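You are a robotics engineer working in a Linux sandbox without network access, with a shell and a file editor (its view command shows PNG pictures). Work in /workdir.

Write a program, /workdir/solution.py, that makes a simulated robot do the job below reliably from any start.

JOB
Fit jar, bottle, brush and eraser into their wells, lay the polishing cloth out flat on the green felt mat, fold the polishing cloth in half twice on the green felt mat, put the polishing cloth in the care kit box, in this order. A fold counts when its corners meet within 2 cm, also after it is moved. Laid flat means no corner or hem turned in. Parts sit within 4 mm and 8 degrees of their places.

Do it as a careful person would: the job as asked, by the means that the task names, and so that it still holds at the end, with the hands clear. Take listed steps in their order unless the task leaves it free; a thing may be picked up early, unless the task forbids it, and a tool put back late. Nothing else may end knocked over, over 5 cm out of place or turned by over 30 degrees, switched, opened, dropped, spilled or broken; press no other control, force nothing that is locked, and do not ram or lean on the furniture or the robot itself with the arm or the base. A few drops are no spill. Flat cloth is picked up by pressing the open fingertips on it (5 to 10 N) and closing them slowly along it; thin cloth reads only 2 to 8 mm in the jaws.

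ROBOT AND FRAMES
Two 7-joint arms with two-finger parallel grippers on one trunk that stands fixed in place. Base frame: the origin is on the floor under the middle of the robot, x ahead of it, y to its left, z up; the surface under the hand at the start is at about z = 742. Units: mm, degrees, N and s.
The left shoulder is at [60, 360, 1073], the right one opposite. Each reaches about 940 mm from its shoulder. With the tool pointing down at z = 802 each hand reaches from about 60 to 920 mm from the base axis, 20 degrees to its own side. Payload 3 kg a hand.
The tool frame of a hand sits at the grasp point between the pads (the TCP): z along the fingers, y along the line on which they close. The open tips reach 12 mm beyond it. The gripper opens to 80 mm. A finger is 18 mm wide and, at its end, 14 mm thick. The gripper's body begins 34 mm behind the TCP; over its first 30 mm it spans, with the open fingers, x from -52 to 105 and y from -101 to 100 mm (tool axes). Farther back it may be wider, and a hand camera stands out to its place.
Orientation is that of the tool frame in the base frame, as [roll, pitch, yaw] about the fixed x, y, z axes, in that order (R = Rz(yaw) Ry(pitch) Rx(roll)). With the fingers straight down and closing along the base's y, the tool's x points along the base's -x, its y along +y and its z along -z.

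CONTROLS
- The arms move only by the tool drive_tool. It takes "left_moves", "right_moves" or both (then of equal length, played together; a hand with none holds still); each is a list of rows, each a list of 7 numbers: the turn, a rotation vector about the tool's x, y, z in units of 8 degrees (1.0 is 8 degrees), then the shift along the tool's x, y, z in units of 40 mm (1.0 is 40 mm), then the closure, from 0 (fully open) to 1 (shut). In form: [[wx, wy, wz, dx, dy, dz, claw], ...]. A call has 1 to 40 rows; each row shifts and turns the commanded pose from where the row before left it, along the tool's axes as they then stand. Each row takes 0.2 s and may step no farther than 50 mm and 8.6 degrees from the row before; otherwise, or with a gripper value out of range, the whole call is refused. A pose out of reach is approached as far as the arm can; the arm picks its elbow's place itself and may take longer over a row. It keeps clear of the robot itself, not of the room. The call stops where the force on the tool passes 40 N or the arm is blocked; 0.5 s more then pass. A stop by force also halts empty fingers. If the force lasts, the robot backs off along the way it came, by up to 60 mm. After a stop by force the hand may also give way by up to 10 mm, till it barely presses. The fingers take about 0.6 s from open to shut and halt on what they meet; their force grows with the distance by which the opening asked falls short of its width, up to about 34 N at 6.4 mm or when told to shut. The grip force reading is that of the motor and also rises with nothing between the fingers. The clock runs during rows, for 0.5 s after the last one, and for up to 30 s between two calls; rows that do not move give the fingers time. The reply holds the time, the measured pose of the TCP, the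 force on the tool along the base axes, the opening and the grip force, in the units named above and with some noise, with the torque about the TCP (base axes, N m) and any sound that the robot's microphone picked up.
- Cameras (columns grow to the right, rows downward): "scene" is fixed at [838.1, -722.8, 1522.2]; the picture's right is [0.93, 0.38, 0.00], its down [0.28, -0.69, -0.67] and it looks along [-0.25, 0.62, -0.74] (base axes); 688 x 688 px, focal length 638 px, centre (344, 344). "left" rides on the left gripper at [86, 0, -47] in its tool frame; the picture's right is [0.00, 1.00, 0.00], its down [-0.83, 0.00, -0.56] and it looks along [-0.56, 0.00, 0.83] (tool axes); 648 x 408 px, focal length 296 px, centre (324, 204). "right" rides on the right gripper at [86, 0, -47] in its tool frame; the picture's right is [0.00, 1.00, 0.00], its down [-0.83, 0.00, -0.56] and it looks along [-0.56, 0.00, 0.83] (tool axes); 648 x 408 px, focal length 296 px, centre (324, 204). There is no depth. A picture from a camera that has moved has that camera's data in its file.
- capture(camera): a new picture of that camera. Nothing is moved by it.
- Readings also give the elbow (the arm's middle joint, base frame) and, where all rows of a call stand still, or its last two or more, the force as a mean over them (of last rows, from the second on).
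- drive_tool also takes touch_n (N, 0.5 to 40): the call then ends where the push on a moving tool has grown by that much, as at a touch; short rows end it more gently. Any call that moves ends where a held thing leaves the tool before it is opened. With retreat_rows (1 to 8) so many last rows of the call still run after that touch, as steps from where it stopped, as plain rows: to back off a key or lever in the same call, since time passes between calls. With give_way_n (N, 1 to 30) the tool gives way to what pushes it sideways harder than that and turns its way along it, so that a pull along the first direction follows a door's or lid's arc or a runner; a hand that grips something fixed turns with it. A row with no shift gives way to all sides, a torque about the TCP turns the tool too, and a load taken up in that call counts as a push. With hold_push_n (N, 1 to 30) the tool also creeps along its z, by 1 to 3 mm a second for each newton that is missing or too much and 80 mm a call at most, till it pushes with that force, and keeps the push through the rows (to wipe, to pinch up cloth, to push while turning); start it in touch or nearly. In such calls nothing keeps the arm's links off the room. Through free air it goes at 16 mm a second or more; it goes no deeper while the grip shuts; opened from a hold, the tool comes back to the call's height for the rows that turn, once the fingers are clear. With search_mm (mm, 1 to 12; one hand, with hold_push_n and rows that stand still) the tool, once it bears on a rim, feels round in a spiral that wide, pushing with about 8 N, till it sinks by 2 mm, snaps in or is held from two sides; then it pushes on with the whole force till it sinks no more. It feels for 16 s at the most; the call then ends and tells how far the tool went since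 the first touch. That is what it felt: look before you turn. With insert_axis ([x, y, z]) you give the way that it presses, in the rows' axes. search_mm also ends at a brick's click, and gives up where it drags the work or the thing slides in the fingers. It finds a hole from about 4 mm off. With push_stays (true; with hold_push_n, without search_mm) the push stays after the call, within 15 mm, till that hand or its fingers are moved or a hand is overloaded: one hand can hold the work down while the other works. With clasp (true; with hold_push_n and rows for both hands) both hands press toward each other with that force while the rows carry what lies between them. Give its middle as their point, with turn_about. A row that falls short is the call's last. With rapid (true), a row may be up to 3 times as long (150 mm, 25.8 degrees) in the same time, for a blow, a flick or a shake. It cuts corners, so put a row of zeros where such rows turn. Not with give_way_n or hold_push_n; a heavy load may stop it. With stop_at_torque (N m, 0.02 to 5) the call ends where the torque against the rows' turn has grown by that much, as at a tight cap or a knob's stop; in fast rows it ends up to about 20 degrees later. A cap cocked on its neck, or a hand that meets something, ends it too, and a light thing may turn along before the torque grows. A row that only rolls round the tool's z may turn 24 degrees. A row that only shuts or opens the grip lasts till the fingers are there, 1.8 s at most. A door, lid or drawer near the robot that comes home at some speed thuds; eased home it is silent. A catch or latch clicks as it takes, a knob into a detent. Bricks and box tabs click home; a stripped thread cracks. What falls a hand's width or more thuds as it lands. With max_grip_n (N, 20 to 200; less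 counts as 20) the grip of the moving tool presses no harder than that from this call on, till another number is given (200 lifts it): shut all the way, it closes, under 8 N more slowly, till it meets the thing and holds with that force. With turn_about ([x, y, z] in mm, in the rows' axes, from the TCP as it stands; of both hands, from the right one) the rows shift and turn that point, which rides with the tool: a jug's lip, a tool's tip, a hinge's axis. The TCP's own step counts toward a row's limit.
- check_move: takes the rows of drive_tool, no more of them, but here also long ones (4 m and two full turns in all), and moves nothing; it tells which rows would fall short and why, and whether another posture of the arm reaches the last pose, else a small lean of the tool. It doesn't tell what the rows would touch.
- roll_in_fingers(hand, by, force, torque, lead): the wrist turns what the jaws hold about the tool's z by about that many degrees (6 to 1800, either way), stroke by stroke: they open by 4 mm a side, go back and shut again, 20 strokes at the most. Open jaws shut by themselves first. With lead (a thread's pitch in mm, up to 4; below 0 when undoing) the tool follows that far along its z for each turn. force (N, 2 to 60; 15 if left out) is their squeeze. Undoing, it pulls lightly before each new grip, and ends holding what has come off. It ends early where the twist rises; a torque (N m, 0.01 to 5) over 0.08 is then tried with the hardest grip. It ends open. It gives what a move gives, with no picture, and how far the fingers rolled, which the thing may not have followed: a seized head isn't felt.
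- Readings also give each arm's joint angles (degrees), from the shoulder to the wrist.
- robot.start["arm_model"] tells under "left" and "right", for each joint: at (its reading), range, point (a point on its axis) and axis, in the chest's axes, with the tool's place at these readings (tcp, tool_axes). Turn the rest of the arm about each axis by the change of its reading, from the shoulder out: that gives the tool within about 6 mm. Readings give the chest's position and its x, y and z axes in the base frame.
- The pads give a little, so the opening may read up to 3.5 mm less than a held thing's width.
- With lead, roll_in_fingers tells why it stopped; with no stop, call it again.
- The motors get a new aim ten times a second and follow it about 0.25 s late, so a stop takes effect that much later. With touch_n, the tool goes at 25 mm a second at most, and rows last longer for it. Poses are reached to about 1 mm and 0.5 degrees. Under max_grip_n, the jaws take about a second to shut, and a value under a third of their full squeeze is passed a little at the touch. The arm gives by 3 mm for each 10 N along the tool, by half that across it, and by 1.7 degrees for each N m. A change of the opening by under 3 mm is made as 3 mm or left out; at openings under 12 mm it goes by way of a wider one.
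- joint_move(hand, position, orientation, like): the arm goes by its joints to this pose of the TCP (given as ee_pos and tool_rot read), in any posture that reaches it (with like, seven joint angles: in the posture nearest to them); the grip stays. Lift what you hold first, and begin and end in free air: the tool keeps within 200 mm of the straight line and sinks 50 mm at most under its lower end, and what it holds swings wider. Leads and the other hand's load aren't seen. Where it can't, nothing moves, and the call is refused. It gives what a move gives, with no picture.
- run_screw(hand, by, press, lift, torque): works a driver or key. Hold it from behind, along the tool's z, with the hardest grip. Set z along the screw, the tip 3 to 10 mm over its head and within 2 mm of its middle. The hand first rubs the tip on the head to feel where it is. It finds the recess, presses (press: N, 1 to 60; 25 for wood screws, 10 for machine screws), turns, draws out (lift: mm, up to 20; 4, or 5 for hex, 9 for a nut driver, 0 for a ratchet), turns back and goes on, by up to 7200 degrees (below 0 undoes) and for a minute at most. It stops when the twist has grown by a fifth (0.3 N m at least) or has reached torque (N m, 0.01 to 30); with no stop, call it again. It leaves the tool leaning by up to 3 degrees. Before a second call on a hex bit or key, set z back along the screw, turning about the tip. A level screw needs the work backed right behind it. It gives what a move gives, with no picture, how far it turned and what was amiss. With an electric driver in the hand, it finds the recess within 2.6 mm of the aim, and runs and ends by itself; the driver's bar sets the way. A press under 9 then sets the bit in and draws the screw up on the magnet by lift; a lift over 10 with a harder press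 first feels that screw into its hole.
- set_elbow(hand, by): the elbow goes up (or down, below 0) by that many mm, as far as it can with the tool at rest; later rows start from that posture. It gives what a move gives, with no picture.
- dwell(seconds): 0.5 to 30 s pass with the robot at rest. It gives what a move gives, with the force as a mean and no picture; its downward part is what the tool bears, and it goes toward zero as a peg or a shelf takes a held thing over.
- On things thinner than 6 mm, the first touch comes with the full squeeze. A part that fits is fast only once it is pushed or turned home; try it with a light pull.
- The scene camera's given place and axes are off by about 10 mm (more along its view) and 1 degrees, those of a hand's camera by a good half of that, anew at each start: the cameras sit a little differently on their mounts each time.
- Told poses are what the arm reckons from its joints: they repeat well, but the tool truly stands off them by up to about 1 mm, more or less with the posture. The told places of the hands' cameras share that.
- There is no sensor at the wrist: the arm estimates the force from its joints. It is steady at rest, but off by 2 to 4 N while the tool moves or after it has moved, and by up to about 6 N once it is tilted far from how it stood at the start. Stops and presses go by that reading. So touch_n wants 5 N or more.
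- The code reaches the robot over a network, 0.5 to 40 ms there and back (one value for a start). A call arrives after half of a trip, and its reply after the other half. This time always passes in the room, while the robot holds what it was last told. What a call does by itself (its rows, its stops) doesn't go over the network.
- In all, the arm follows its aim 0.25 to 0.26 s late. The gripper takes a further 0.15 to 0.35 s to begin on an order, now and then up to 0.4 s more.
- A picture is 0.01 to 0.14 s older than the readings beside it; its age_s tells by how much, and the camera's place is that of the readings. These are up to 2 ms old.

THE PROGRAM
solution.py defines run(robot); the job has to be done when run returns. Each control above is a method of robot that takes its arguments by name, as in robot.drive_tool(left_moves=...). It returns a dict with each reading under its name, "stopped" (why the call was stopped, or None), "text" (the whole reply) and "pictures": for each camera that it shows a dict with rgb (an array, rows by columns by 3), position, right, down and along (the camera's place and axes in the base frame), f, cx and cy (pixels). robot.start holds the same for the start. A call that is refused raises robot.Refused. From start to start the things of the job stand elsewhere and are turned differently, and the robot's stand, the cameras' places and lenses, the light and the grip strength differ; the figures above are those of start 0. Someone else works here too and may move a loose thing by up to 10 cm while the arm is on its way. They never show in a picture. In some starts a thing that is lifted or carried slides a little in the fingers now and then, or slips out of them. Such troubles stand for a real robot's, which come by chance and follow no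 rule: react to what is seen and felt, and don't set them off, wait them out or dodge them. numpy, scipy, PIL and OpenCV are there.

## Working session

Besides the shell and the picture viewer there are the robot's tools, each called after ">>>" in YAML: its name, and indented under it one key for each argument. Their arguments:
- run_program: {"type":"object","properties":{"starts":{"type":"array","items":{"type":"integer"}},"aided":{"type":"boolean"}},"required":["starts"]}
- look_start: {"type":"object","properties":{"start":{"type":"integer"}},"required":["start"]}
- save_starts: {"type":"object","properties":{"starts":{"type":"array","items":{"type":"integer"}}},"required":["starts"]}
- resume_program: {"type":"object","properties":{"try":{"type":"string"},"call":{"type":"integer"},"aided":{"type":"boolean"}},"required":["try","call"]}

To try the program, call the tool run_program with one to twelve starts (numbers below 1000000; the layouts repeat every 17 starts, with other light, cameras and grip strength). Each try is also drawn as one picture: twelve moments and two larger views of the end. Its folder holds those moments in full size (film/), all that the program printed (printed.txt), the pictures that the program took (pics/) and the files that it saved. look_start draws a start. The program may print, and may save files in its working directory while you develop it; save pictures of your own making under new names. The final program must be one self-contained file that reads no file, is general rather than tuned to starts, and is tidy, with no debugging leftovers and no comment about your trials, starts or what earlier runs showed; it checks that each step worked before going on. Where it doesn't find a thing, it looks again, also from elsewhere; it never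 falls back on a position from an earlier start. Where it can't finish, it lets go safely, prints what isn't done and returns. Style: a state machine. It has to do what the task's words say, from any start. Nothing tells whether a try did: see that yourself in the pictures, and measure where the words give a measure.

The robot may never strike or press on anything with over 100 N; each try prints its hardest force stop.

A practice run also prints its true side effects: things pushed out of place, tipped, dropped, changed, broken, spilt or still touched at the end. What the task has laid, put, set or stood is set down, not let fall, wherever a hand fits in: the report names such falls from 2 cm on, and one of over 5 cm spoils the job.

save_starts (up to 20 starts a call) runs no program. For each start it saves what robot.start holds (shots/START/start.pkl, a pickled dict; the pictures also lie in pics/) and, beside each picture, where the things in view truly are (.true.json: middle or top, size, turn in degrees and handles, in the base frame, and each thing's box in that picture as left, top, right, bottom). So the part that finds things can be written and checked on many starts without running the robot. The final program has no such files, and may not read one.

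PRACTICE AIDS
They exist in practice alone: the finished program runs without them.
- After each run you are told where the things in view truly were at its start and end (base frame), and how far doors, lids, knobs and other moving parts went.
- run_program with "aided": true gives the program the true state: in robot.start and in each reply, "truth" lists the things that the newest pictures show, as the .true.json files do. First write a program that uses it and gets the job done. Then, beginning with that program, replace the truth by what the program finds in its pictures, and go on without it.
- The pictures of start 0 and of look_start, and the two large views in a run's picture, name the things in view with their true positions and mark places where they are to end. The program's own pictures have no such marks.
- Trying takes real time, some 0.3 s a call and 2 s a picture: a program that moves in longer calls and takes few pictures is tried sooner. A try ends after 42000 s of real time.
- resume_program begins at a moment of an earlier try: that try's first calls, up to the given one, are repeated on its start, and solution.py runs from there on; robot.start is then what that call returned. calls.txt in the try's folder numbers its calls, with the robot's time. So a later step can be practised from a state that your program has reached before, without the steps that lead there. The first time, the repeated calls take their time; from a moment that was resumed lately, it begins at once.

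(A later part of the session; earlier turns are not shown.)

```bash
cd /workdir && cat m_job.py m_fabric.py
```

```text
# ---------------------------------------------------------------------------
# The job
# ---------------------------------------------------------------------------

PARK = {"left": vec(430, 420, 1000, 0, 0, 0), "right": vec(430, -440, 1000, 0, 0, 0)}
OTHER = {"left": "right", "right": "left"}
SURE = 0.55
PART_GRIP_N = 30


class GiveUp(Exception):
    """The job can't go on."""


@dataclass
class Hold:
    """A part in a hand: grip is the tool's frame in the part's, goal is where the part is going."""
    hand: str
    part: Part
    grip: Frame
    goal: Frame
    into_well: bool
    may_lean: bool = False
    release: np.ndarray = None
    first_look: Frame = None
    misses: int = 0


class Workplace:
    """The robot with what it knows about the table."""

    def __init__(self, robot):
        self.robot = robot
        self.arms = Arms(robot)
        self.cameras = {hand: Camera() for hand in HANDS}
        self.mat = self.box = None
        self.places = {}
        self.hints = {}
        self.seated = []

    def view(self, hand, picture):
        return View(self.cameras[hand], picture, Frame.of_tool(self.arms.pose(hand)), self.arms.opening(hand))

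    def look(self, hand):
        return self.view(hand, self.robot.capture(camera=hand)["pictures"][hand])

    def bring(self, hand, pose, gap=FULL_OPENING, height=TRAVEL_Z):
        """Moves one empty hand to pose, with the other one out of its way."""
        other = OTHER[hand]
        if np.linalg.norm(self.arms.aim[other][:3] - PARK[other][:3]) > 10:
            self.arms.travel({other: PARK[other]}, {other: FULL_OPENING})
        self.arms.travel({hand: pose}, {hand: gap}, height)

    def look_at(self, target, height=1000, turn=0, pitches=STEEP):
        """A picture of target by the hand nearer to it, turned so far from pointing straight at it."""
        hand = "right" if target[1] < 40 else "left"
        yaw = bearing(target[:2] - SHOULDERS[hand][:2]) / 2 + (turn if hand == "right" else -turn)
        self.bring(hand, look_pose(hand, target[:2], height, yaw, pitches))
        return self.look(hand)

    def obstacles(self, but=None):
        return box_obstacles(self.box) + [Obstacle.of_part(part, place) for part, place in self.places.items()
                                          if part != but]

    def floor(self, points):
        """The points moved down or up onto whatever level lies under them."""
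        local = self.box.inverse()(points)
        inside = np.all(np.abs(local[:, :2]) < np.array(BOX_SIZE) / 2, axis=1)
        level = np.where(local[:, 0] > TRAY_CENTRE[0] + TRAY_SIZE[0] / 2, INSERT_TOP, TRAY_FLOOR)
        return np.c_[points[:, :2], np.where(inside, level, MAT_Z)]

    def spots(self, part, points):
        """Those of the points, brought onto the floor, where no other part stands."""
        spots = self.floor(points)
        for other, place in self.places.items():
            if other != part:
                spots = spots[Obstacle.of_part(other, place).beside(spots) > 4]
        return spots

    def spot_part(self, part, views, points):
        """Looks for a part standing over one of the points and notes its place. Returns whether it was found."""
        score, place = find_part(part, views, self.spots(part, points))
        if score < 0.35:
            return False
        model = fit_part(part, views, place, (5, 5, 0), 8 * UP)
        if score > SURE or model.support > 0.7:
            self.places[part] = model.place
        return part in self.places

    def doubt(self, part):
        """Forgets a part's place, but for where to look first."""
        self.hints[part] = self.places.pop(part)(part.middle)

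    def unscreened(self, view):
        return view.behind(*[place(corners(part)) for part, place in self.places.items()])

    def check_box(self, view):
        """Fits the box anew, after a search if it is not where it was."""
        view = self.unscreened(view)
        for start in (lambda: self.box, lambda: find_box([view], self.mat)[1]):
            model = Model(start() or self.box, box_outline(self.seated), (5, 5, 0, 0, 0, 1), darker_inside=True)
            fit([model], [view], (5, 2, 1))
            if model.support > 0.8:
                self.box = model.place
                self.places.update({part: part.seat(self.box) for part in self.seated})
                return

    def check_seat(self, part, views):
        """Notes the part as seated if the pictures show it down in its well. Returns whether they do."""
        seat = part.seat(self.box)
        model = Model(seat, part_outline(part, INSERT_TOP - WELL_FLOOR), (1, 1, 6, 0, 0, 0))
        fit([model], [self.unscreened(view) for view in views], (5, 2, 1))
        if model.support > 0.65 and np.abs(model.place.origin - seat.origin).max() < 3:
            self.hints.pop(part, None)
            self.places[part] = seat
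            self.seated.append(part)
        return part in self.seated


class PartStates(Workplace):
    """The states that bring the parts into their wells. Each returns the next state."""

    hold = None

    @property
    def part(self):
        return next((part for part in PARTS if part not in self.seated), None)

    def survey(self):
        """Finds mat, box and parts, and learns from them how the hand cameras sit."""
        views = {hand: [] for hand in HANDS}

        def look_from(**targets):
            self.arms.travel({hand: look_pose(hand, *target) for hand, target in targets.items()},
                             dict.fromkeys(HANDS, FULL_OPENING))
            for hand in HANDS:
                views[hand].append(self.look(hand))

        look_from(left=((590, 200), 1030, 0), right=((590, -220), 1030, 0))
        look_from(left=((760, 200), 1030, 0), right=((760, -220), 1030, 0))
        for hand in HANDS:
            self.cameras[hand].balance(views[hand])
        score, self.mat = find_mat(views["left"] + views["right"])
        if score < SURE:
            return self.survey
        mat = Model(self.mat, mat_outline, (60, 60, 0, 0, 0, 5), darker_inside=True)
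        fit([mat], views["left"] + views["right"], (30, 15, 8))
        score, self.box = find_box(views["right"], mat.place)
        if score < SURE:
            return self.survey
        wells, far_end = self.box((90, 0, 0))[:2], mat.place((-40, 290, 0))[:2]
        look_from(left=(far_end, 960, -90), right=(wells, 900, 0))
        look_from(left=(far_end, 930, -20), right=(wells, 890, 80))
        look_from(left=(far_end, 960, 50), right=(wells, 900, 155))
        everything = views["left"] + views["right"]
        fit([mat], everything, (30, 20, 12, 6), self.cameras.values())
        box = Model(find_box(views["right"], mat.place)[1], box_outline(()), (15, 15, 0, 0, 0, 5), darker_inside=True)
        fit([mat, box], everything, (6, 4, 2, 1, 1), self.cameras.values())
        if min(mat.support, box.support) < 0.75:
            return self.survey
        self.mat, self.box = mat.place, box.place
        for part in PARTS:
            self.spot_part(part, views["left"][:3] + views["right"][:2], self.mat(part_area()))
        return self.choose_part

    def choose_part(self):
        if self.part is None:
            return self.study_cloth
        if self.hints:
            return self.inspect_part
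        return self.take_part if len(self.places) == len(PARTS) else self.search_part

    def search_part(self):
        """Looks from one place after another for a part whose place is not known."""
        part = next(part for part in PARTS if part not in self.places)
        area, best = self.mat(part_area()), (0.4, None)
        for offset, turn in (((-60, -80), 0), ((-60, 160), 0), ((-40, -300), 0), ((80, -80), 70), ((80, 160), 70),
                             ((-200, 0), 0), ((40, -300), 90), ((-60, 330), 0)):
            view = self.look_at(self.mat((*offset, 0)), 1020, turn)
            if self.spot_part(part, [view], area):
                return self.choose_part
            best = max(best, find_any_way(part, [view], self.spots(part, area[::3])), key=lambda found: found[0])
            if best[0] > 0.8:
                break
        if best[1] is None:
            raise GiveUp(f"the {part.name} was not found")
        self.hints[part] = best[1](part.middle)
        return self.inspect_part

    def inspect_part(self):
        """Looks from three sides at the place where a part should be, and finds how it stands or lies."""
        part, hint = self.hints.popitem()
        views = [self.look_at(hint, 910, turn, SLANTING) for turn in (-50, 20, 100)]
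        if np.linalg.norm(hint - self.box.origin) < 220:
            self.check_box(views[1].behind(hint + lattice(*[(-30, 30)] * 3)))
        if part is not self.part or not self.check_seat(part, views):
            merit, place = find_any_way(part, [self.unscreened(view) for view in views], self.spots(part, around(hint, 130, 6)))
            if merit > SURE:
                self.places[part] = place
        return self.choose_part

    def free_places(self, part, near):
        """Places on the mat or in the tray where a part can be stood, the roomiest and nearest first."""
        spots = self.mat(lattice(np.arange(-130, 0, 25), np.arange(-130, 150, 25), (0,)))
        spots = spots[spots[:, 1] < 40]
        room = np.min([obstacle.beside(spots) for obstacle in self.obstacles(but=part)], axis=0)
        spots = np.vstack([spots, self.box((*TRAY_CENTRE, TRAY_FLOOR - MAT_Z))])
        order = np.argsort(-np.minimum([*room, 95], 110) + np.linalg.norm(spots - near, axis=1) / 20)
        return [Frame.upright(*spots[k], self.mat.yaw + yaw) for k in order[:3] for yaw in (90 * (part is ERASER), 45, 135)]

    def plan_transfer(self, part):
        """The hand, grasp and goal for a part: its well if the right hand can do that, else a free place."""
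        place, obstacles, seat = self.places[part], self.obstacles(but=part), part.seat(self.box)
        fallen = place.tilt > UPRIGHT
        options = [("right", seat)] * (not fallen) + list(product(HANDS[::-1], self.free_places(part, place.origin)))
        for hand, goal in options:
            transfer = best_transfer(hand, part, place, goal, obstacles)
            if transfer:
                grasp, side, grip = transfer
                return Hold(hand, part, grip, goal, goal is seat, fallen), grasp, side
        raise GiveUp(f"no hand can take the {part.name}")

    def take_part(self):
        part, arms = self.part, self.arms
        hold, grasp, side = self.plan_transfer(part)
        hand = hold.hand
        self.bring(hand, at_height(grasp, TRAVEL_Z), open_gap(part, hold.grip))
        views = [self.look(hand)]
        if not self.still_there(part, views[0]):
            return self.choose_part
        arms.go(hand, at_height(grasp, max(grasp[2] + 35, Obstacle.of_part(part, side).top + 20)), step=30)
        views.append(self.look(hand))
        model = fit_part(part, views, side, *((vec(2, 2, 2), 1) if hold.may_lean else ((5, 5, 0), 5 * UP)))
        self.doubt(part)
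        if model.support < 0.55:
            return self.choose_part
        grasp = (model.place @ hold.grip).as_pose(grasp[3])
        arms.go(hand, raised(grasp, 25), step=25, rest=0)
        if arms.go(hand, grasp, step=5, touch_n=10):
            return self.choose_part
        arms.home_in(hand, grasp, tolerance=0.8, tries=3)
        arms.set_gap({hand: 0}, max_grip_n=PART_GRIP_N)
        miss = model.place.inverse()(arms.pose(hand)[:3]) - hold.grip.origin
        closing = hold.grip.axes[:, 1]
        hold.grip = Frame(hold.grip.origin + miss - closing * (miss @ closing), hold.grip.axes)
        self.hold = hold
        if not self.holding():
            return self.let_go
        hold.first_look = self.in_hand(self.look(hand), hold.grip.inverse(), [(0, 0)], 2)
        return self.carry_part

    def still_there(self, part, view):
        """Checks the loose parts in a close picture; False if the part to take or a neighbour has been moved."""
        for other, place in list(self.places.items()):
            if other in self.seated or (other != part and not view.lookup(view.clear, view.project(place(corners(other)))).all()):
                continue
            model = Model(place, part_outline(other), (3, 3, 0, 0, 0, 0))
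            fit([model], [view], (4, 2))
            if model.support < 0.6 and part_probes(other).agreement([view], place.origin[None], place.axes)[0] < 0.3:
                self.doubt(other)
        return not self.hints

    def holding(self):
        return -6 < self.arms.opening(self.hold.hand) - self.hold.part.span(self.hold.grip) < 4

    def in_hand(self, view, start, slides, slack):
        """The held part's frame in the tool's: the best fit from start on, with each of some slides (ahead, up)."""
        closing = self.hold.grip.axes[:, 1]
        freedom = (*(0.4 + slack * (1 - np.abs(closing))), *(slack * np.abs(closing)))
        models = [Model(view.tool @ start.nudged(vec(*(ahead * np.cross(closing, UP) + up * UP), 0, 0, 0)),
                        part_outline(self.hold.part), freedom) for ahead, up in slides]
        for model in models:
            fit([model], [view], (4, 2, 1))
        best = max(enumerate(models), key=lambda pair: pair[1].support - 0.01 * pair[0])[1]
        return view.tool.inverse() @ best.place

    def slid_grip(self, view):
        """The grip as it is now, judged by how the part has shifted in the picture since it was taken."""
        hold = self.hold
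        now = self.in_hand(view, hold.first_look, [(0, 0), (0, -6), (7, -4), (-7, -4), (0, -12)], 5)
        return hold.grip @ hold.first_look @ now.inverse()

    def carry_part(self):
        hold, arms = self.hold, self.arms
        start, obstacles = arms.aim[hold.hand], self.obstacles()
        _, hold.release = best_release(hold.hand, hold.part, hold.grip, hold.goal, obstacles, start[3], hold.may_lean)
        hover = raised(hold.release, 15 + (INSERT_TOP - WELL_FLOOR) * hold.into_well)
        cargo = hold.grip.inverse()(np.vstack([band.vertices[::5] for band in LOOKS[hold.part]]))
        arms.go(hold.hand, *low_route(hold.hand, start, hover, cargo, obstacles), hover, step=35)
        if not self.holding():
            return self.let_go
        return self.insert_part if hold.into_well else self.stand_part

    def insert_part(self):
        """Lowers the part into its well; where it meets the rim, it comes again a little to one side."""
        hold, arms = self.hold, self.arms
        hand, view = hold.hand, self.look(hold.hand)
        self.check_box(view.behind((view.tool @ hold.grip.inverse())(corners(hold.part))))
        seat = hold.part.seat(self.box)
        if np.linalg.norm(seat.origin - hold.goal.origin) > 5:
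            hold.goal = seat
            return self.carry_part
        seat = seat @ hold.goal.inverse() @ Frame.of_tool(hold.release) @ hold.grip.inverse()
        grip = self.slid_grip(view)
        slide = (hold.grip @ grip.inverse())(hold.part.middle) - hold.part.middle
        if hold.misses >= 9 or np.linalg.norm(slide) > 11:
            hold.goal, hold.into_well = self.free_places(hold.part, seat.origin)[0], False
            return self.carry_part
        if (np.linalg.norm(slide[:2]) < 2) != (hold.misses == 1):
            grip = Frame(hold.grip.origin - slide[2] * UP, hold.grip.axes)
        offset = heading(135 * hold.misses) * np.clip(0.3 * hold.misses + 0.5, 0, 2.2) * (hold.misses > 1)
        release = (seat @ grip).as_pose(hold.release[3]) + vec(*offset, 0, 0, 0, 0)
        depth = INSERT_TOP - WELL_FLOOR
        arms.go(hand, raised(release, depth + 5), step=8)
        arms.home_in(hand, raised(release, depth + 5), grip.inverse().origin)
        entry = arms.aim[hand]
        if not arms.go(hand, raised(entry, -10), step=2.5, rest=0, touch_n=6):
            arms.go(hand, raised(entry, -depth - 9), step=3, rest=0, touch_n=7)
        if not self.holding() or arms.pose(hand)[2] < release[2] + depth / 2:
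            return self.let_go
        hold.misses += 1
        arms.go(hand, raised(release, depth + 8), step=8)
        return self.insert_part if self.holding() else self.let_go

    def stand_part(self):
        hold = self.hold
        self.arms.go(hold.hand, raised(hold.release, -6), step=3, rest=0, touch_n=6)
        return self.let_go

    def let_go(self):
        """Opens the fingers, lifts them clear, and sees whether the part sits in its well."""
        hold, arms, self.hold = self.hold, self.arms, None
        hand, part = hold.hand, hold.part
        pose = arms.aim[hand]
        self.hints[part] = (Frame.of_tool(pose) @ hold.grip.inverse())(part.middle)
        if arms.opening(hand) > 15:
            arms.set_gap({hand: min(FULL_OPENING, arms.opening(hand) + (8 if hold.into_well else 20))})
        arms.go(hand, at_height(pose, max(pose[2], TRAVEL_Z)), step=25)
        if hold.into_well:
            view = self.look(hand)
            self.check_box(view.behind(part.seat(self.box)(corners(part))))
            self.check_seat(part, [view])
        return self.choose_part


def part_area():
    return lattice(np.arange(-300, 240, 5), np.arange(-450, 450, 5), (0,))
# ---------------------------------------------------------------------------
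# The looks of the cloth
# ---------------------------------------------------------------------------

CLOTH_SIDE = 302.0


def redness(view):
    red, green, blue = cv2.split(view.colours)
    return np.minimum(red - green, 3 * (green - blue)) / (red + green + 0.05)


class Silhouette:
    """The cloth from above: the largest patch of ground that is orange in every view that shows it."""

    def __init__(self, views, centre, level=MAT_Z + 2):
        origin = np.round(centre[:2]) - (400, 560)
        ground = lattice(origin[0] + np.arange(800), origin[1] + np.arange(1120), (level,)).reshape(1120, 800, 3)
        seen, bare = np.zeros((2, *ground.shape[:2]), bool)
        for view in views:
            pixels = view.project(ground).astype(np.float32)
            shown = view.lookup(view.clear, pixels)
            seen |= shown
            bare |= shown & (cv2.remap(redness(view), pixels, None, cv2.INTER_LINEAR) < 0.07)
        mask = cv2.morphologyEx((seen & ~bare).astype(np.uint8), cv2.MORPH_OPEN, np.ones((3, 3)))
        contours = cv2.findContours(mask, cv2.RETR_EXTERNAL, cv2.CHAIN_APPROX_NONE)[0]
        contour = max(contours, key=cv2.contourArea, default=np.zeros((1, 1, 2), np.int32))
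        inside = cv2.fillPoly(np.zeros_like(mask), [contour], 1)
        self.rim = contour[:, 0] + origin
        self.points = ground[inside > 0][:, :2]
        self.centre = self.points.mean(axis=0)
        self.share = len(self.points) / CLOTH_SIDE ** 2
        hidden = ndimage.binary_dilation(~seen, iterations=3)[contour[:, 0, 1], contour[:, 0, 0]]
        self.cut = self.rim[hidden]

    @property
    def found(self):
        return self.share > 0.08

    @property
    def whole(self):
        return self.found and len(self.cut) < 15

    @property
    def yaw(self):
        """The turn of the smallest rectangle round it, between -45 and 45 degrees."""
        return wrap(cv2.minAreaRect(self.rim.astype(np.float32))[2], 90)

    def extent(self, direction):
        return np.ptp(self.rim @ heading(direction))

    def edge(self, direction, aside=0.0, length=110.0):
        """The middle and the outward bearing of a stretch of the rim that faces in direction."""
        out, left = heading(direction), heading(direction + 90)
        local = (self.rim - self.centre) @ np.c_[left, out] - (aside, 0)
        stations = np.arange(-length / 2, length / 2 + 1, 5)
        depths = [local[np.abs(local[:, 0] - station) < 2, 1].max(initial=-np.inf) for station in stations]
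        met = np.isfinite(depths)
        slope, depth = np.polyfit(stations[met], np.array(depths)[met], 1)
        return self.centre + left * aside + out * depth, direction - math.degrees(math.atan(slope))

    def corners(self, yaw):
        """Its outermost points: near left, near right, far right and far left."""
        return np.array([self.rim[np.argmax(self.rim @ heading(yaw + turn))] for turn in (135, 225, 315, 45)])

    def worst_corner(self):
        """Of the points where its edges would meet, the one farthest off the rim: how far, the point, its bearing."""
        found = []
        for direction in self.yaw + np.arange(0, 360, 90):
            (first, facing), (second, turned_facing) = self.edge(direction, 80, 60), self.edge(direction + 90, -80, 60)
            normals = np.array([heading(facing), heading(turned_facing)])
            point = np.linalg.lstsq(normals, np.sum(normals * (first, second), axis=1), rcond=None)[0]
            found.append((np.linalg.norm(self.rim - point, axis=1).min(), point, direction + 45))
        return max(found, key=lambda corner: corner[0])

    @property
    def spread(self):
        return self.share > 0.985

    @property
    def flat(self):
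        return self.spread and self.worst_corner()[0] < 7

    def folded(self, times):
        """Whether it has the outline of a cloth folded in half so many times."""
        short, long = sorted(self.extent(self.yaw + turn) for turn in (0, 90))
        if times == 1:
            return 0.47 < self.share < 0.59 and short < 172 and 285 < long < 328
        return 0.22 < self.share < 0.34 and long < 190

    def stayed(self, view, slack):
        """Whether a later picture still shows cloth all over it, but for slack along the rim."""
        points = self.points[::23]
        points = points[[cv2.pointPolygonTest(self.rim.astype(np.float32), point.tolist(), True) > slack for point in points]]
        pixels = view.project(np.insert(points, 2, MAT_Z + 2, axis=1))
        shown = view.lookup(view.clear, pixels)
        return np.sum(view.lookup(redness(view), pixels)[shown] < 0.07) < 8 + 0.01 * shown.sum()
```

```bash
cd /workdir && cat m_vision.py devjob.py
```

```text
# ---------------------------------------------------------------------------
# Pictures
# ---------------------------------------------------------------------------

ORANGE, YELLOW, GREEN, PALE, DARK, FELT, GLARE = (1 << bit for bit in range(7))


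class Camera:
    """What has been learnt about a hand camera: its white, and how it sits on its mount."""

    def __init__(self):
        self.white = None
        self.mount = Frame.upright(0, 0, 0, 0)

    def balance(self, views):
        """Takes the pale table for white; its tint comes from what is not overexposed."""
        pixels = np.vstack([view.rgb[::3, ::3].reshape(-1, 3) for view in views]).astype(float)
        pale = pixels[pixels.min(axis=1) > 0.75 * pixels.max(axis=1)]
        level = np.percentile(pale.mean(axis=1), 85)
        pale = pale[pale.max(axis=1) < 250]
        tint = np.median(pale[pale.sum(axis=1) >= np.percentile(pale.sum(axis=1), 90)], axis=0)
        self.white = tint / tint.mean() * (level if level < 250 else 290)


class View:
    """One picture of a hand camera, with the tool's frame and opening at that moment."""

    def __init__(self, camera, picture, tool, opening):
        self.camera, self.tool = camera, tool
        self.screens = list(tool(finger_points(opening)).reshape(2, -1, 3))
        self.rgb = picture["rgb"]
        self.told = Frame(picture["position"], np.array([picture[k] for k in ("right", "down", "along")]).T)
        self.focal, self.centre = picture["f"], vec(picture["cx"] - 0.5, picture["cy"] - 0.5)

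    @property
    def frame(self):
        return self.told @ self.camera.mount

    def project(self, points, frame=None):
        local = (frame or self.frame).inverse()(points)
        return local[..., :2] / np.maximum(local[..., 2:], 1.0) * self.focal + self.centre

    def ground(self, pixels, z):
        """Where the rays through pixels meet the level z."""
        rays = np.insert((pixels - self.centre) / self.focal, 2, 1.0, axis=-1) @ self.frame.axes.T
        return self.frame.origin + rays * (z - self.frame.origin[2]) / np.minimum(rays[..., 2:], -0.05)

    @cached_property
    def colours(self):
        return cv2.GaussianBlur((self.rgb / self.camera.white).astype(np.float32), (0, 0), 0.7)

    @cached_property
    def classes(self):
        hue, saturation, value = cv2.split(cv2.cvtColor(cv2.GaussianBlur(self.colours, (0, 0), 1.0), cv2.COLOR_RGB2HSV))
        strong = (saturation > 0.27) & (value > 0.1)
        return (ORANGE * (strong & (hue < 36)) + YELLOW * (strong & (hue > 35) & (hue < 75))
                + GREEN * (strong & (hue > 146) & (hue < 175)) + PALE * ((saturation < 0.15) & (value > 0.5))
                + GLARE * ((value > 1.2) | (self.rgb.max(axis=2) > 250)) + DARK * (value < 0.3)
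                + FELT * ((hue > 75) & (hue < 175) & (value < 0.72) & (saturation > 0.03)))

    def behind(self, *screens):
        """The same picture, less what further convex bodies (given by their points) hide."""
        view = copy(self)
        view.screens = self.screens + list(screens)
        return view

    @property
    def clear(self):
        """The part of the picture that the fingers and other screens leave free."""
        mask = np.ones(self.rgb.shape[:2], np.uint8)
        for screen in self.screens:
            if self.frame.inverse()(screen)[:, 2].min() > 5:
                cv2.fillConvexPoly(mask, cv2.convexHull(self.project(screen).astype(np.int32)), 0)
        return cv2.erode(mask, np.ones((9, 9)), borderValue=0) > 0

    def lookup(self, image, pixels):
        column = np.clip(pixels[..., 0] + 0.5, 0, image.shape[1] - 1).astype(int)
        row = np.clip(pixels[..., 1] + 0.5, 0, image.shape[0] - 1).astype(int)
        return image[row, column]


# ---------------------------------------------------------------------------
# Finding things by their colours
# ---------------------------------------------------------------------------


@dataclass
class Probes:
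    """Points in a thing's frame that should (or, around it, should not) show some colour classes."""
    points: np.ndarray
    classes: np.ndarray
    inside: np.ndarray
    normals: np.ndarray = None

    @staticmethod
    def flat(*groups):
        return Probes(np.vstack([points for points, _, _ in groups]),
                      np.concatenate([[classes] * len(points) for points, classes, _ in groups]),
                      np.concatenate([[inside] * len(points) for points, _, inside in groups]))

    def agreement(self, views, origins, axes):
        """How well the pictures agree, from 0 to 1, with the thing standing at each of origins."""
        hits, seen, facing = np.zeros((3, 2, len(origins)))
        points = origins[:, None] + self.points @ axes.T
        for view in views:
            weights = np.ones(points.shape[:2])
            if self.normals is not None:
                frontal = np.sum(unit(view.frame.origin - points) * (self.normals @ axes.T), axis=-1)
                weights = np.where(self.inside, np.maximum(frontal - 0.15, 0), np.abs(frontal) < 0.3)
            pixels = view.project(points)
            shown = weights * view.lookup(view.clear, pixels)
            right = shown * ((view.lookup(view.classes, pixels) & self.classes > 0) == self.inside)
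            for k, group in enumerate((self.inside, ~self.inside)):
                hits[k] += right[:, group].sum(axis=1)
                seen[k] += shown[:, group].sum(axis=1)
                facing[k] += weights[:, group].sum(axis=1) / len(views)
        return np.prod(hits / (np.maximum(seen, 0.6 * facing) + 1e-9), axis=0)

    def search(self, views, spots, attitudes, pivot=(0, 0, 0)):
        """The best agreement and its frame among attitudes, with the thing's point pivot on one of spots."""
        best = (0.0, None)
        for axes, first in product(attitudes, range(0, len(spots), 2000)):
            origins = spots[first:first + 2000] - axes @ pivot
            scores = self.agreement(views, origins, axes)
            if scores.max() > best[0]:
                best = (scores.max(), Frame(origins[scores.argmax()], axes))
        return best


def around(centre, reach, step):
    steps = np.arange(-reach, reach + 1e-6, step)
    return lattice(centre[0] + steps, centre[1] + steps, (centre[2],))


def rectangle(centre, size, z, spacing, margin=0.0):
    """Points along a rectangle's sides, counter-clockwise, and their tangents."""
    corners = np.array([(1, -1), (1, 1), (-1, 1), (-1, -1), (1, -1)]) * np.array(size) / 2 + centre
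    points, tangents = [], []
    for start, end in zip(corners, corners[1:]):
        length = np.linalg.norm(end - start)
        for along in np.linspace(margin + spacing / 4, length - margin - spacing / 4, max(2, round(length / spacing))):
            points.append((*(start + unit(end - start) * along), z))
            tangents.append((*unit(end - start), 0))
    return np.array(points), np.array(tangents)


def circle(centre, radius, z, count):
    angles = np.arange(count) * 2 * np.pi / count
    spokes = np.c_[np.cos(angles), np.sin(angles), 0 * angles]
    return vec(*centre, z) + radius * spokes, np.cross(UP, spokes)


def find_mat(views):
    probes = Probes.flat((rectangle((0, 0), np.subtract(MAT_SIZE, 30), 0, 40)[0], FELT, True),
                         (rectangle((0, 0), np.add(MAT_SIZE, 30), 0, 40)[0], FELT, False))
    return probes.search(views, around((720, 0, MAT_Z), 300, 10), [turned(yaw) for yaw in (0, -4, 4, -8, 8)])


def find_box(views, mat):
    floor = lattice(np.linspace(-125, 50, 6), np.linspace(-85, 85, 6), (TRAY_FLOOR - MAT_Z,))
    insert = rectangle((101, 0), (66, 190), INSERT_TOP - MAT_Z, 25)[0]
    walls = rectangle((0, 0), np.add(BOX_SIZE, 2), BOX_TOP - MAT_Z - 4, 12)[0]
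    probes = Probes.flat((np.vstack([floor, insert]), PALE, True), (walls, PALE, False))
    score, box = probes.search(views, mat(around((0, -280, 0), 200, 8)), [turned(yaw) for yaw in range(-30, 31, 6)])
    if box is None:
        return score, box
    return probes.search(views, around(box.origin, 9, 1.5), [turned(box.yaw + yaw) for yaw in range(-4, 5)])


# ---------------------------------------------------------------------------
# Measuring things by their edges
# ---------------------------------------------------------------------------


@dataclass
class Model:
    """A thing to fit. outline(view, place) gives edge points and tangents in the thing's frame."""
    place: Frame
    outline: object
    freedom: tuple
    darker_inside: bool = False
    support: float = 0.0


def mat_outline(view, place):
    return rectangle((0, 0), MAT_SIZE, 0, 14, margin=6)


def box_outline(seated):
    """The rims of the empty wells, and the lines where the dark walls meet the tray's pale floor."""
    level = INSERT_TOP - MAT_Z
    rims = [circle(part.well, (part.size[0] + WELL_PLAY) / 2, level, 36) if part.round else
            rectangle(part.well, np.add(part.size[1::-1], WELL_PLAY), level, 4, margin=2)
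            for part in PARTS if part not in seated]
    walls, tangents = rectangle((0, 0), BOX_INSIDE, 0, 14, margin=20)
    walls, tangents = walls[walls[:, 0] < 35], tangents[walls[:, 0] < 35]

    def outline(view, place):
        from_inside = np.sum((place.inverse()(view.frame.origin) - walls) * np.cross(UP, tangents), axis=1) > 0
        lines = walls + np.where(from_inside, TRAY_FLOOR - MAT_Z, BOX_TOP - MAT_Z)[:, None] * UP, -tangents
        return tuple(np.vstack(column) for column in zip(lines, *rims))
    return outline


def find_edges(view, model, reach):
    """Searches across a model's outline. Returns the model's points, the pixels found and their normals."""
    points, tangents = model.outline(view, model.place)
    pixels = view.project(model.place(points))
    forward = view.project(model.place(points + tangents)) - pixels
    shown = view.lookup(view.clear, pixels)
    points, pixels, forward = points[shown], pixels[shown], forward[shown]
    if not len(points):
        return points, pixels, pixels, 0
    scale = view.focal / np.linalg.norm(model.place(points) - view.frame.origin, axis=1)
    forward = unit(forward)
    outward = forward[:, ::-1] * (-1, 1)
    widest = max(3.0, reach * scale.max())
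    offsets = np.arange(-widest - 2, widest + 2.01, 0.25)
    across = (pixels[:, None] + offsets[:, None] * outward[:, None]).astype(np.float32)
    profile = sum(cv2.remap(view.colours, across + (shift * forward[:, None]).astype(np.float32), None,
                            cv2.INTER_LINEAR, borderMode=cv2.BORDER_REPLICATE) for shift in (-2, -1, 0, 1, 2)) / 5
    slope = 4 * ndimage.gaussian_filter1d(profile, 2.5, axis=1, order=1)
    grey = slope.mean(axis=2)
    tint = np.linalg.norm(slope - grey[..., None], axis=2)
    strength = grey if model.darker_inside else np.hypot(grey, 3 * tint)
    limit = np.maximum(3.0, reach * scale)[:, None]
    peaks = (strength >= ndimage.maximum_filter1d(strength, 3, axis=1)) & (np.abs(offsets) < limit)
    best = np.argmax(strength * peaks * (1 - 0.6 * (offsets / limit) ** 2), axis=1)
    good = (strength * peaks)[np.arange(len(best)), best] > 0.015
    found = pixels + offsets[best][:, None] * outward
    return points[good], found[good], outward[good], len(points)


def fit(models, views, reaches, cameras=()):
    """Moves models, and the mounts of cameras, till their outlines lie on the edges in views."""
    anchors = [model.place for model in models] + [Frame.upright(0, 0, 0, 0)] * len(cameras)
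    freedom = np.array([model.freedom for model in models] + [(6, 6, 6, 0.7, 0.7, 0.7)] * len(cameras), float)
    free = freedom > 0

    def apply(values):
        changes = np.zeros(freedom.shape)
        changes[free] = values * freedom[free]
        frames = [anchor.nudged(change) for anchor, change in zip(anchors, changes)]
        for model, frame in zip(models, frames):
            model.place = frame
        for camera, frame in zip(cameras, frames[len(models):]):
            camera.mount = frame

    def misses(model, view, points, pixels, normals, count):
        return np.sum((view.project(model.place(points)) - pixels) * normals, axis=1)

    def residuals(values):
        apply(values)
        return np.concatenate([misses(*sighting) for sighting in sightings] + [0.3 * values])

    values = np.zeros(free.sum())
    for reach in reaches:
        sightings = [(model, view, *find_edges(view, model, reach)) for model in models for view in views]
        values = least_squares(residuals, values, loss="cauchy", f_scale=max(0.5, reach / 3), max_nfev=15).x
        apply(values)
    for model in models:
        own = [sighting for sighting in sightings if sighting[0] is model]
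        model.support = sum(np.sum(np.abs(misses(*s)) < 1.2) for s in own) / max(20, sum(s[-1] for s in own))


# ---------------------------------------------------------------------------
# The looks of the parts
# ---------------------------------------------------------------------------


@dataclass(frozen=True)
class Band:
    """A slice of a part in one colour: a prism with rounded corners and rounded lower and upper edges."""
    low: float
    high: float
    length: float
    width: float
    corner: float
    roundings: tuple
    colour: int

    def ring(self, z, inset=0.0, count=48):
        angles = (np.arange(count) + 0.5) * 2 * np.pi / count
        spokes = np.c_[np.cos(angles), np.sin(angles), 0 * angles]
        core = vec(self.length / 2 - self.corner, self.width / 2 - self.corner, 0)
        return np.sign(spokes) * core + spokes * (self.corner - inset) + z * UP

    @cached_property
    def vertices(self):
        under, over = self.roundings
        arc = [(1 - math.sin(angle), 1 - math.cos(angle)) for angle in np.radians((0, 30, 60, 90))]
        return np.vstack([self.ring(self.low + under * rise, under * inset) for rise, inset in arc]
                         + [self.ring(self.high - over * rise, over * inset) for rise, inset in arc])

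    def side(self, z, inset=0.0):
        """Evenly spread points round the side, and their normals."""
        points, tangents = resample(self.ring(z, inset), 8.0)
        return points, np.cross(tangents, UP)


LOOKS = {
    JAR: (Band(0, 29.6, 50.4, 50.4, 25.2, (2.2, 0), ORANGE), Band(29.6, 43, 50, 50, 25, (0, 1.4), YELLOW)),
    BOTTLE: (Band(0, 17.2, 34, 34, 17, (3.2, 0), PALE), Band(17.2, 60.3, 34.4, 34.4, 17.2, (0, 0), GREEN),
             Band(60.3, 74.4, 34.2, 34.2, 17.1, (0, 9), PALE), Band(74.4, 92, 24.4, 24.4, 12.2, (0, 1.1), GREEN)),
    BRUSH: (Band(0, 20.5, 68, 24, 2, (0, 0), DARK), Band(20.5, 36, 72.2, 28, 4.6, (0.8, 4), ORANGE)),
    ERASER: (Band(0, 32, 50.3, 18.5, 2.3, (2.3, 2.3), YELLOW),),
}


def resample(loop, spacing):
    """Evenly spaced points and tangents along a closed polygon."""
    loop = np.vstack([loop, loop[:1]])
    legs = np.diff(loop, axis=0)
    run = np.concatenate([[0], np.cumsum(np.linalg.norm(legs, axis=1))])
    stations = np.arange(spacing / 2, run[-1], spacing)
    leg = np.searchsorted(run, stations) - 1
    return loop[leg] + unit(legs[leg]) * (stations - run[leg])[:, None], unit(legs[leg])


def part_outline(part, sunk=-1.0):
    """The outlines of a part's bands, less what nearer bands hide and what is sunk in a well."""
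    def outline(view, place):
        bands, hulls, edges = LOOKS[part], [], []
        eye = place.inverse()(view.frame.origin)[2]
        for band in bands:
            pixels = view.project(place(band.vertices)).astype(np.float32)
            order = cv2.convexHull(pixels, returnPoints=False)[:, 0]
            hulls.append(pixels[order])
            edges.append(resample(band.vertices[order], 2.0))
        for k, (points, tangents) in enumerate(edges):
            nearer = hulls[k + 1:] * bool(eye > bands[k].high) + hulls[:k] * bool(eye < bands[k].low)
            bare = [all(cv2.pointPolygonTest(hull, pixel.tolist(), True) < -1 for hull in nearer)
                    for pixel in view.project(place(points))]
            bare &= points[:, 2] > sunk
            edges[k] = points[bare], tangents[bare]
        return tuple(np.vstack(column) for column in zip(*edges))
    return outline


@cache
def part_probes(part):
    bands, groups = LOOKS[part], []
    top = bands[-1]
    for band in bands:
        for z in np.linspace(band.low, band.high, 2 + math.ceil((band.high - band.low) / 12))[1:-1]:
            groups.append((*band.side(z), band.colour, True))
            groups.append((*band.side(z, -5), top.colour, False))
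    for inset in (3, top.width / 3):
        face = top.side(top.high, inset)[0]
        groups.append((face, np.tile(UP, (len(face), 1)), top.colour | GLARE * (part is JAR), True))
        face = bands[0].side(0, inset)[0]
        groups.append((face, np.tile(-UP, (len(face), 1)), bands[0].colour, True))
    for z, rise, band in ((top.high + 3.5, 1, top), (-3.5, -1, bands[0])):
        rim, normals = band.side(z, -3.5)
        groups += [(rim, unit(normals + slope * rise * UP), top.colour, False) for slope in (0.4, 1, 2.5)]
    probes = Probes.flat(*[(points, colour, inside) for points, _, colour, inside in groups])
    probes.normals = np.vstack([normals for _, normals, _, _ in groups])
    return probes


def find_part(part, views, spots):
    """Looks for a part standing on one of spots. Returns how well the pictures agree, and its place."""
    colour = LOOKS[part][-1].colour
    tops = [view.project(spots + (part.size[2] - 2) * UP) for view in views]
    likely = np.any([view.lookup(view.clear & (view.classes & colour > 0), top) for view, top in zip(views, tops)], axis=0)
    yaws = (0,) if part.round else range(0, 180, 15)
    score, place = part_probes(part).search(views, spots[likely], [turned(yaw) for yaw in yaws])
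    if place is None:
        return score, place
    yaws = (0,) if part.round else (-8, -4, 0, 4, 8)
    return part_probes(part).search(views, around(place.origin, 4, 1), [turned(place.yaw + yaw) for yaw in yaws])


def fit_part(part, views, place, shift, turn):
    """Fits a part by its edges; shift and turn give its freedom along and about its own axes."""
    model = Model(place, part_outline(part), (*shift, *(turn * vec(1, 1, not part.round))))
    fit([model], views, (5, 3, 1.5))
    return model


def find_any_way(part, views, spots):
    """Looks for a part standing, lying or leaning over one of spots. Returns its merit and its place."""
    probes = part_probes(part)
    colours = sum({band.colour for band in LOOKS[part]} - {PALE, DARK})
    votes = sum(view.lookup(view.classes & colours > 0, view.project(spots + 22 * UP)).astype(int) for view in views)
    spots = spots[votes >= min(2, len(views))]
    best = (0.0, None)
    for pitch, roll in [(pitch, 0) for pitch in (0, 30, 60, 90, 120, 180)] + [(0, 30), (0, 60), (0, 90)] * (not part.round):
        leaning = (pitch + roll) % 90 > 0
        height = np.abs(turned(0, pitch, roll)[2]) @ part.size / 2
        attitudes = [turned(yaw, pitch, roll) for yaw in range(0, 360, 24)]
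        score, place = probes.search(views, spots + height * UP, attitudes, part.middle)
        if score < 0.15:
            continue
        for step in (4, 4, 2, 2, 1):
            nudges = np.vstack([np.zeros(3), UP, -UP] + [np.eye(3)[:2], -np.eye(3)[:2]] * leaning) * 2 * step
            steps = (0, -step, step)
            score, place = probes.search(views, place(part.middle) + lattice(steps, steps, steps if leaning else (0,)),
                                         Rotation.from_rotvec(nudges, degrees=True).as_matrix() @ place.axes, part.middle)
        plumb = np.abs(place.axes[2]).round()
        model = fit_part(part, views, place, *((vec(5, 5, 5), 8) if leaning else (5 * (1 - plumb), 8 * plumb)))
        merit = 0.7 * model.support + 0.3 * score - 0.08 * leaning - 0.03 * bool(pitch + roll)
        if merit > best[0]:
            best = merit, plainest(part, model.place)
    return best


def plainest(part, place):
    """Of the frames that give a part the same look, the one that is nearest to upright and has a level y."""
    if part is ERASER and place.tilt > 90:
        place = place @ Frame((0, 0, part.size[2]), turned(0, 0, 180))
    if place.tilt < UPRIGHT:
        return Frame.upright(*place.origin, place.yaw)
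    return place @ Frame.upright(0, 0, 0, bearing(place.axes[2]) * part.round)
import pickle,time,glob,os,traceback,io
np.set_printoptions(precision=1,suppress=True,linewidth=200)
class Spy:
    def __init__(s,robot):
        s.r=robot; s.start=robot.start; s.Refused=robot.Refused; s.log=[]; s.n=0; s.truth=robot.start.get('truth'); s.last=robot.start; s.tag=''
        s.f=open('trace.txt','w'); s.pic=open('log.pks','wb'); s.k=0; s.known={}
    def say(s,*a): print(*a,file=s.f,flush=True)
    def __getattr__(s,name):
        def f(**k):
            t=time.time(); r=getattr(s.r,name)(**k); s.n+=1
            if 'clock' in r:
                s.last=r
                hs=[h for h in HANDS if h+'_moves' in k or k.get('hand')==h]
                line='#%d t=%.1f real %.0f n=%d %s %s'%(s.n,r['clock'],time.time()-t,len(k.get('left_moves') or k.get('right_moves') or []),{a:b for a,b in k.items() if 'moves' not in a} or '',r['stopped'] or '')
                for h in hs: line+=' | %s %s %s F%s o%.1f g%.0f'%(h[0],r[h+'_ee_pos'],r[h+'_tool_rot'],r[h+'_force'],r[h+'_opening'],r[h+'_grip_force'])
                extra=[l for l in r['text'].split('\n') if not l.startswith(('left','right','clock','chest','stopped')) or ' hand' in l[:12]]
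                s.say(line,*extra)
            if name=='capture':
                d={**s.last,**r}; c=k['camera']; p=dict(d['pictures'][c]); p['rgb']=cv2.imencode('.png',p['rgb'],[cv2.IMWRITE_PNG_COMPRESSION,1])[1]; d['pictures']={c:p}
                pickle.dump((s.tag,c,d),s.pic); s.pic.flush(); s.say('#%d pic %d %s %s'%(s.n,s.k,c,s.tag)); s.k+=1
                for t in r.get('truth',[]):
                    n=t['name']; v=np.array(t.get('own_corners') or t.get('centre') or t.get('top')).round().astype(int).tolist()
                    v=(v,t.get('turn'),t.get('lies_open'),t.get('top_z'))
                    if s.known.get(n)!=v:
                        s.known[n]=v; s.say('     truth',n,*[x for x in v if x is not None])
            return r
        return f
class Pick(pickle.Pickler):
    def persistent_id(s,o):
        if isinstance(o,Spy): return 'spy'
        if isinstance(o,Part): return 'part:'+o.name
        if isinstance(o,type) and o.__name__ in globals() and globals()[o.__name__] is o: return 'class:'+o.__name__
def unpick(f,spy):
    u=pickle.Unpickler(f)
    u.persistent_load=lambda i: spy if i=='spy' else next(p for p in PARTS if p.name==i[5:]) if i[:5]=='part:' else globals()[i[6:]]
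    return u.load()
def note(*a): SPY.say('   >',*a)
def spread(C): return [round(float(np.linalg.norm(np.subtract(C[i],C[j])))) for i,j in((0,1),(1,2),(2,3),(3,0),(0,2),(1,3))]
_see=ClothStates.see_cloth
def see_noted(self,*a,**k):
    c=_see(self,*a,**k); K=c.corners(c.yaw); t=SPY.known.get('polishing cloth')
    note('cloth share %.3f yaw %.1f'%(c.share,c.yaw),c.centre.round(),K.astype(int).tolist(),spread(K),'TRUE',t and (spread(t[0]),t[2:]))
    return c
ClothStates.see_cloth=see_noted
def run(robot):
    global SPY
    SPY=spy=Spy(robot); job=Job(spy); name='survey'
    if RESUME:
        best=None
        for f in glob.glob('/workdir/runs/%s*/snap_*.pkl'%RESUME[0]):
            if abs(float(f.split('snap_')[1].split('_')[0])-robot.start['clock'])<0.06 and (best is None or f>best): 
                d=unpick(open(f,'rb'),spy)
                if np.allclose(d[1]['arms'].reading['right_ee_pos']+d[1]['arms'].reading['left_ee_pos'],robot.start['right_ee_pos']+robot.start['left_ee_pos'],atol=1): best=f; name,state=d
        job.__dict__.update(state); name=RESUME[1] if len(RESUME)>1 else name
    k=[0]
    def wrapped(n,fn):
        def w():
            spy.tag=n; k[0]+=1
            with open('snap_%.1f_%03d_%s.pkl'%(job.arms.reading['clock'],k[0],n),'wb') as f: Pick(f).dump((n,{a:b for a,b in job.__dict__.items() if type(b).__name__!="function"}))
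            spy.say('== %s %s (after call %d)'%(n,job.part.name if job.part else '',spy.n)); print(n,end=' ')
            if n in STOP.split(','): return None
            t=time.process_time(); nxt=fn(); spy.say('   cpu %.1f'%(time.process_time()-t)); return nxt
        w.__name__=n; return w
    import inspect,re
    src=open('/workdir/solution.py').read()
    for n in set(re.findall(r'self\.(\w+)(?= if | else |$|,|\))',src,re.M))|{name}:
        fn=getattr(type(job),n,None)
        if inspect.isfunction(fn) and len(inspect.signature(fn).parameters)==1 and 'def %s(self)'%n in src: setattr(job,n,wrapped(n,getattr(job,n)))
    job.survey_=getattr(job,name)
    try: job.run(job.survey_)
    except Exception: traceback.print_exc(); spy.say(traceback.format_exc())
```

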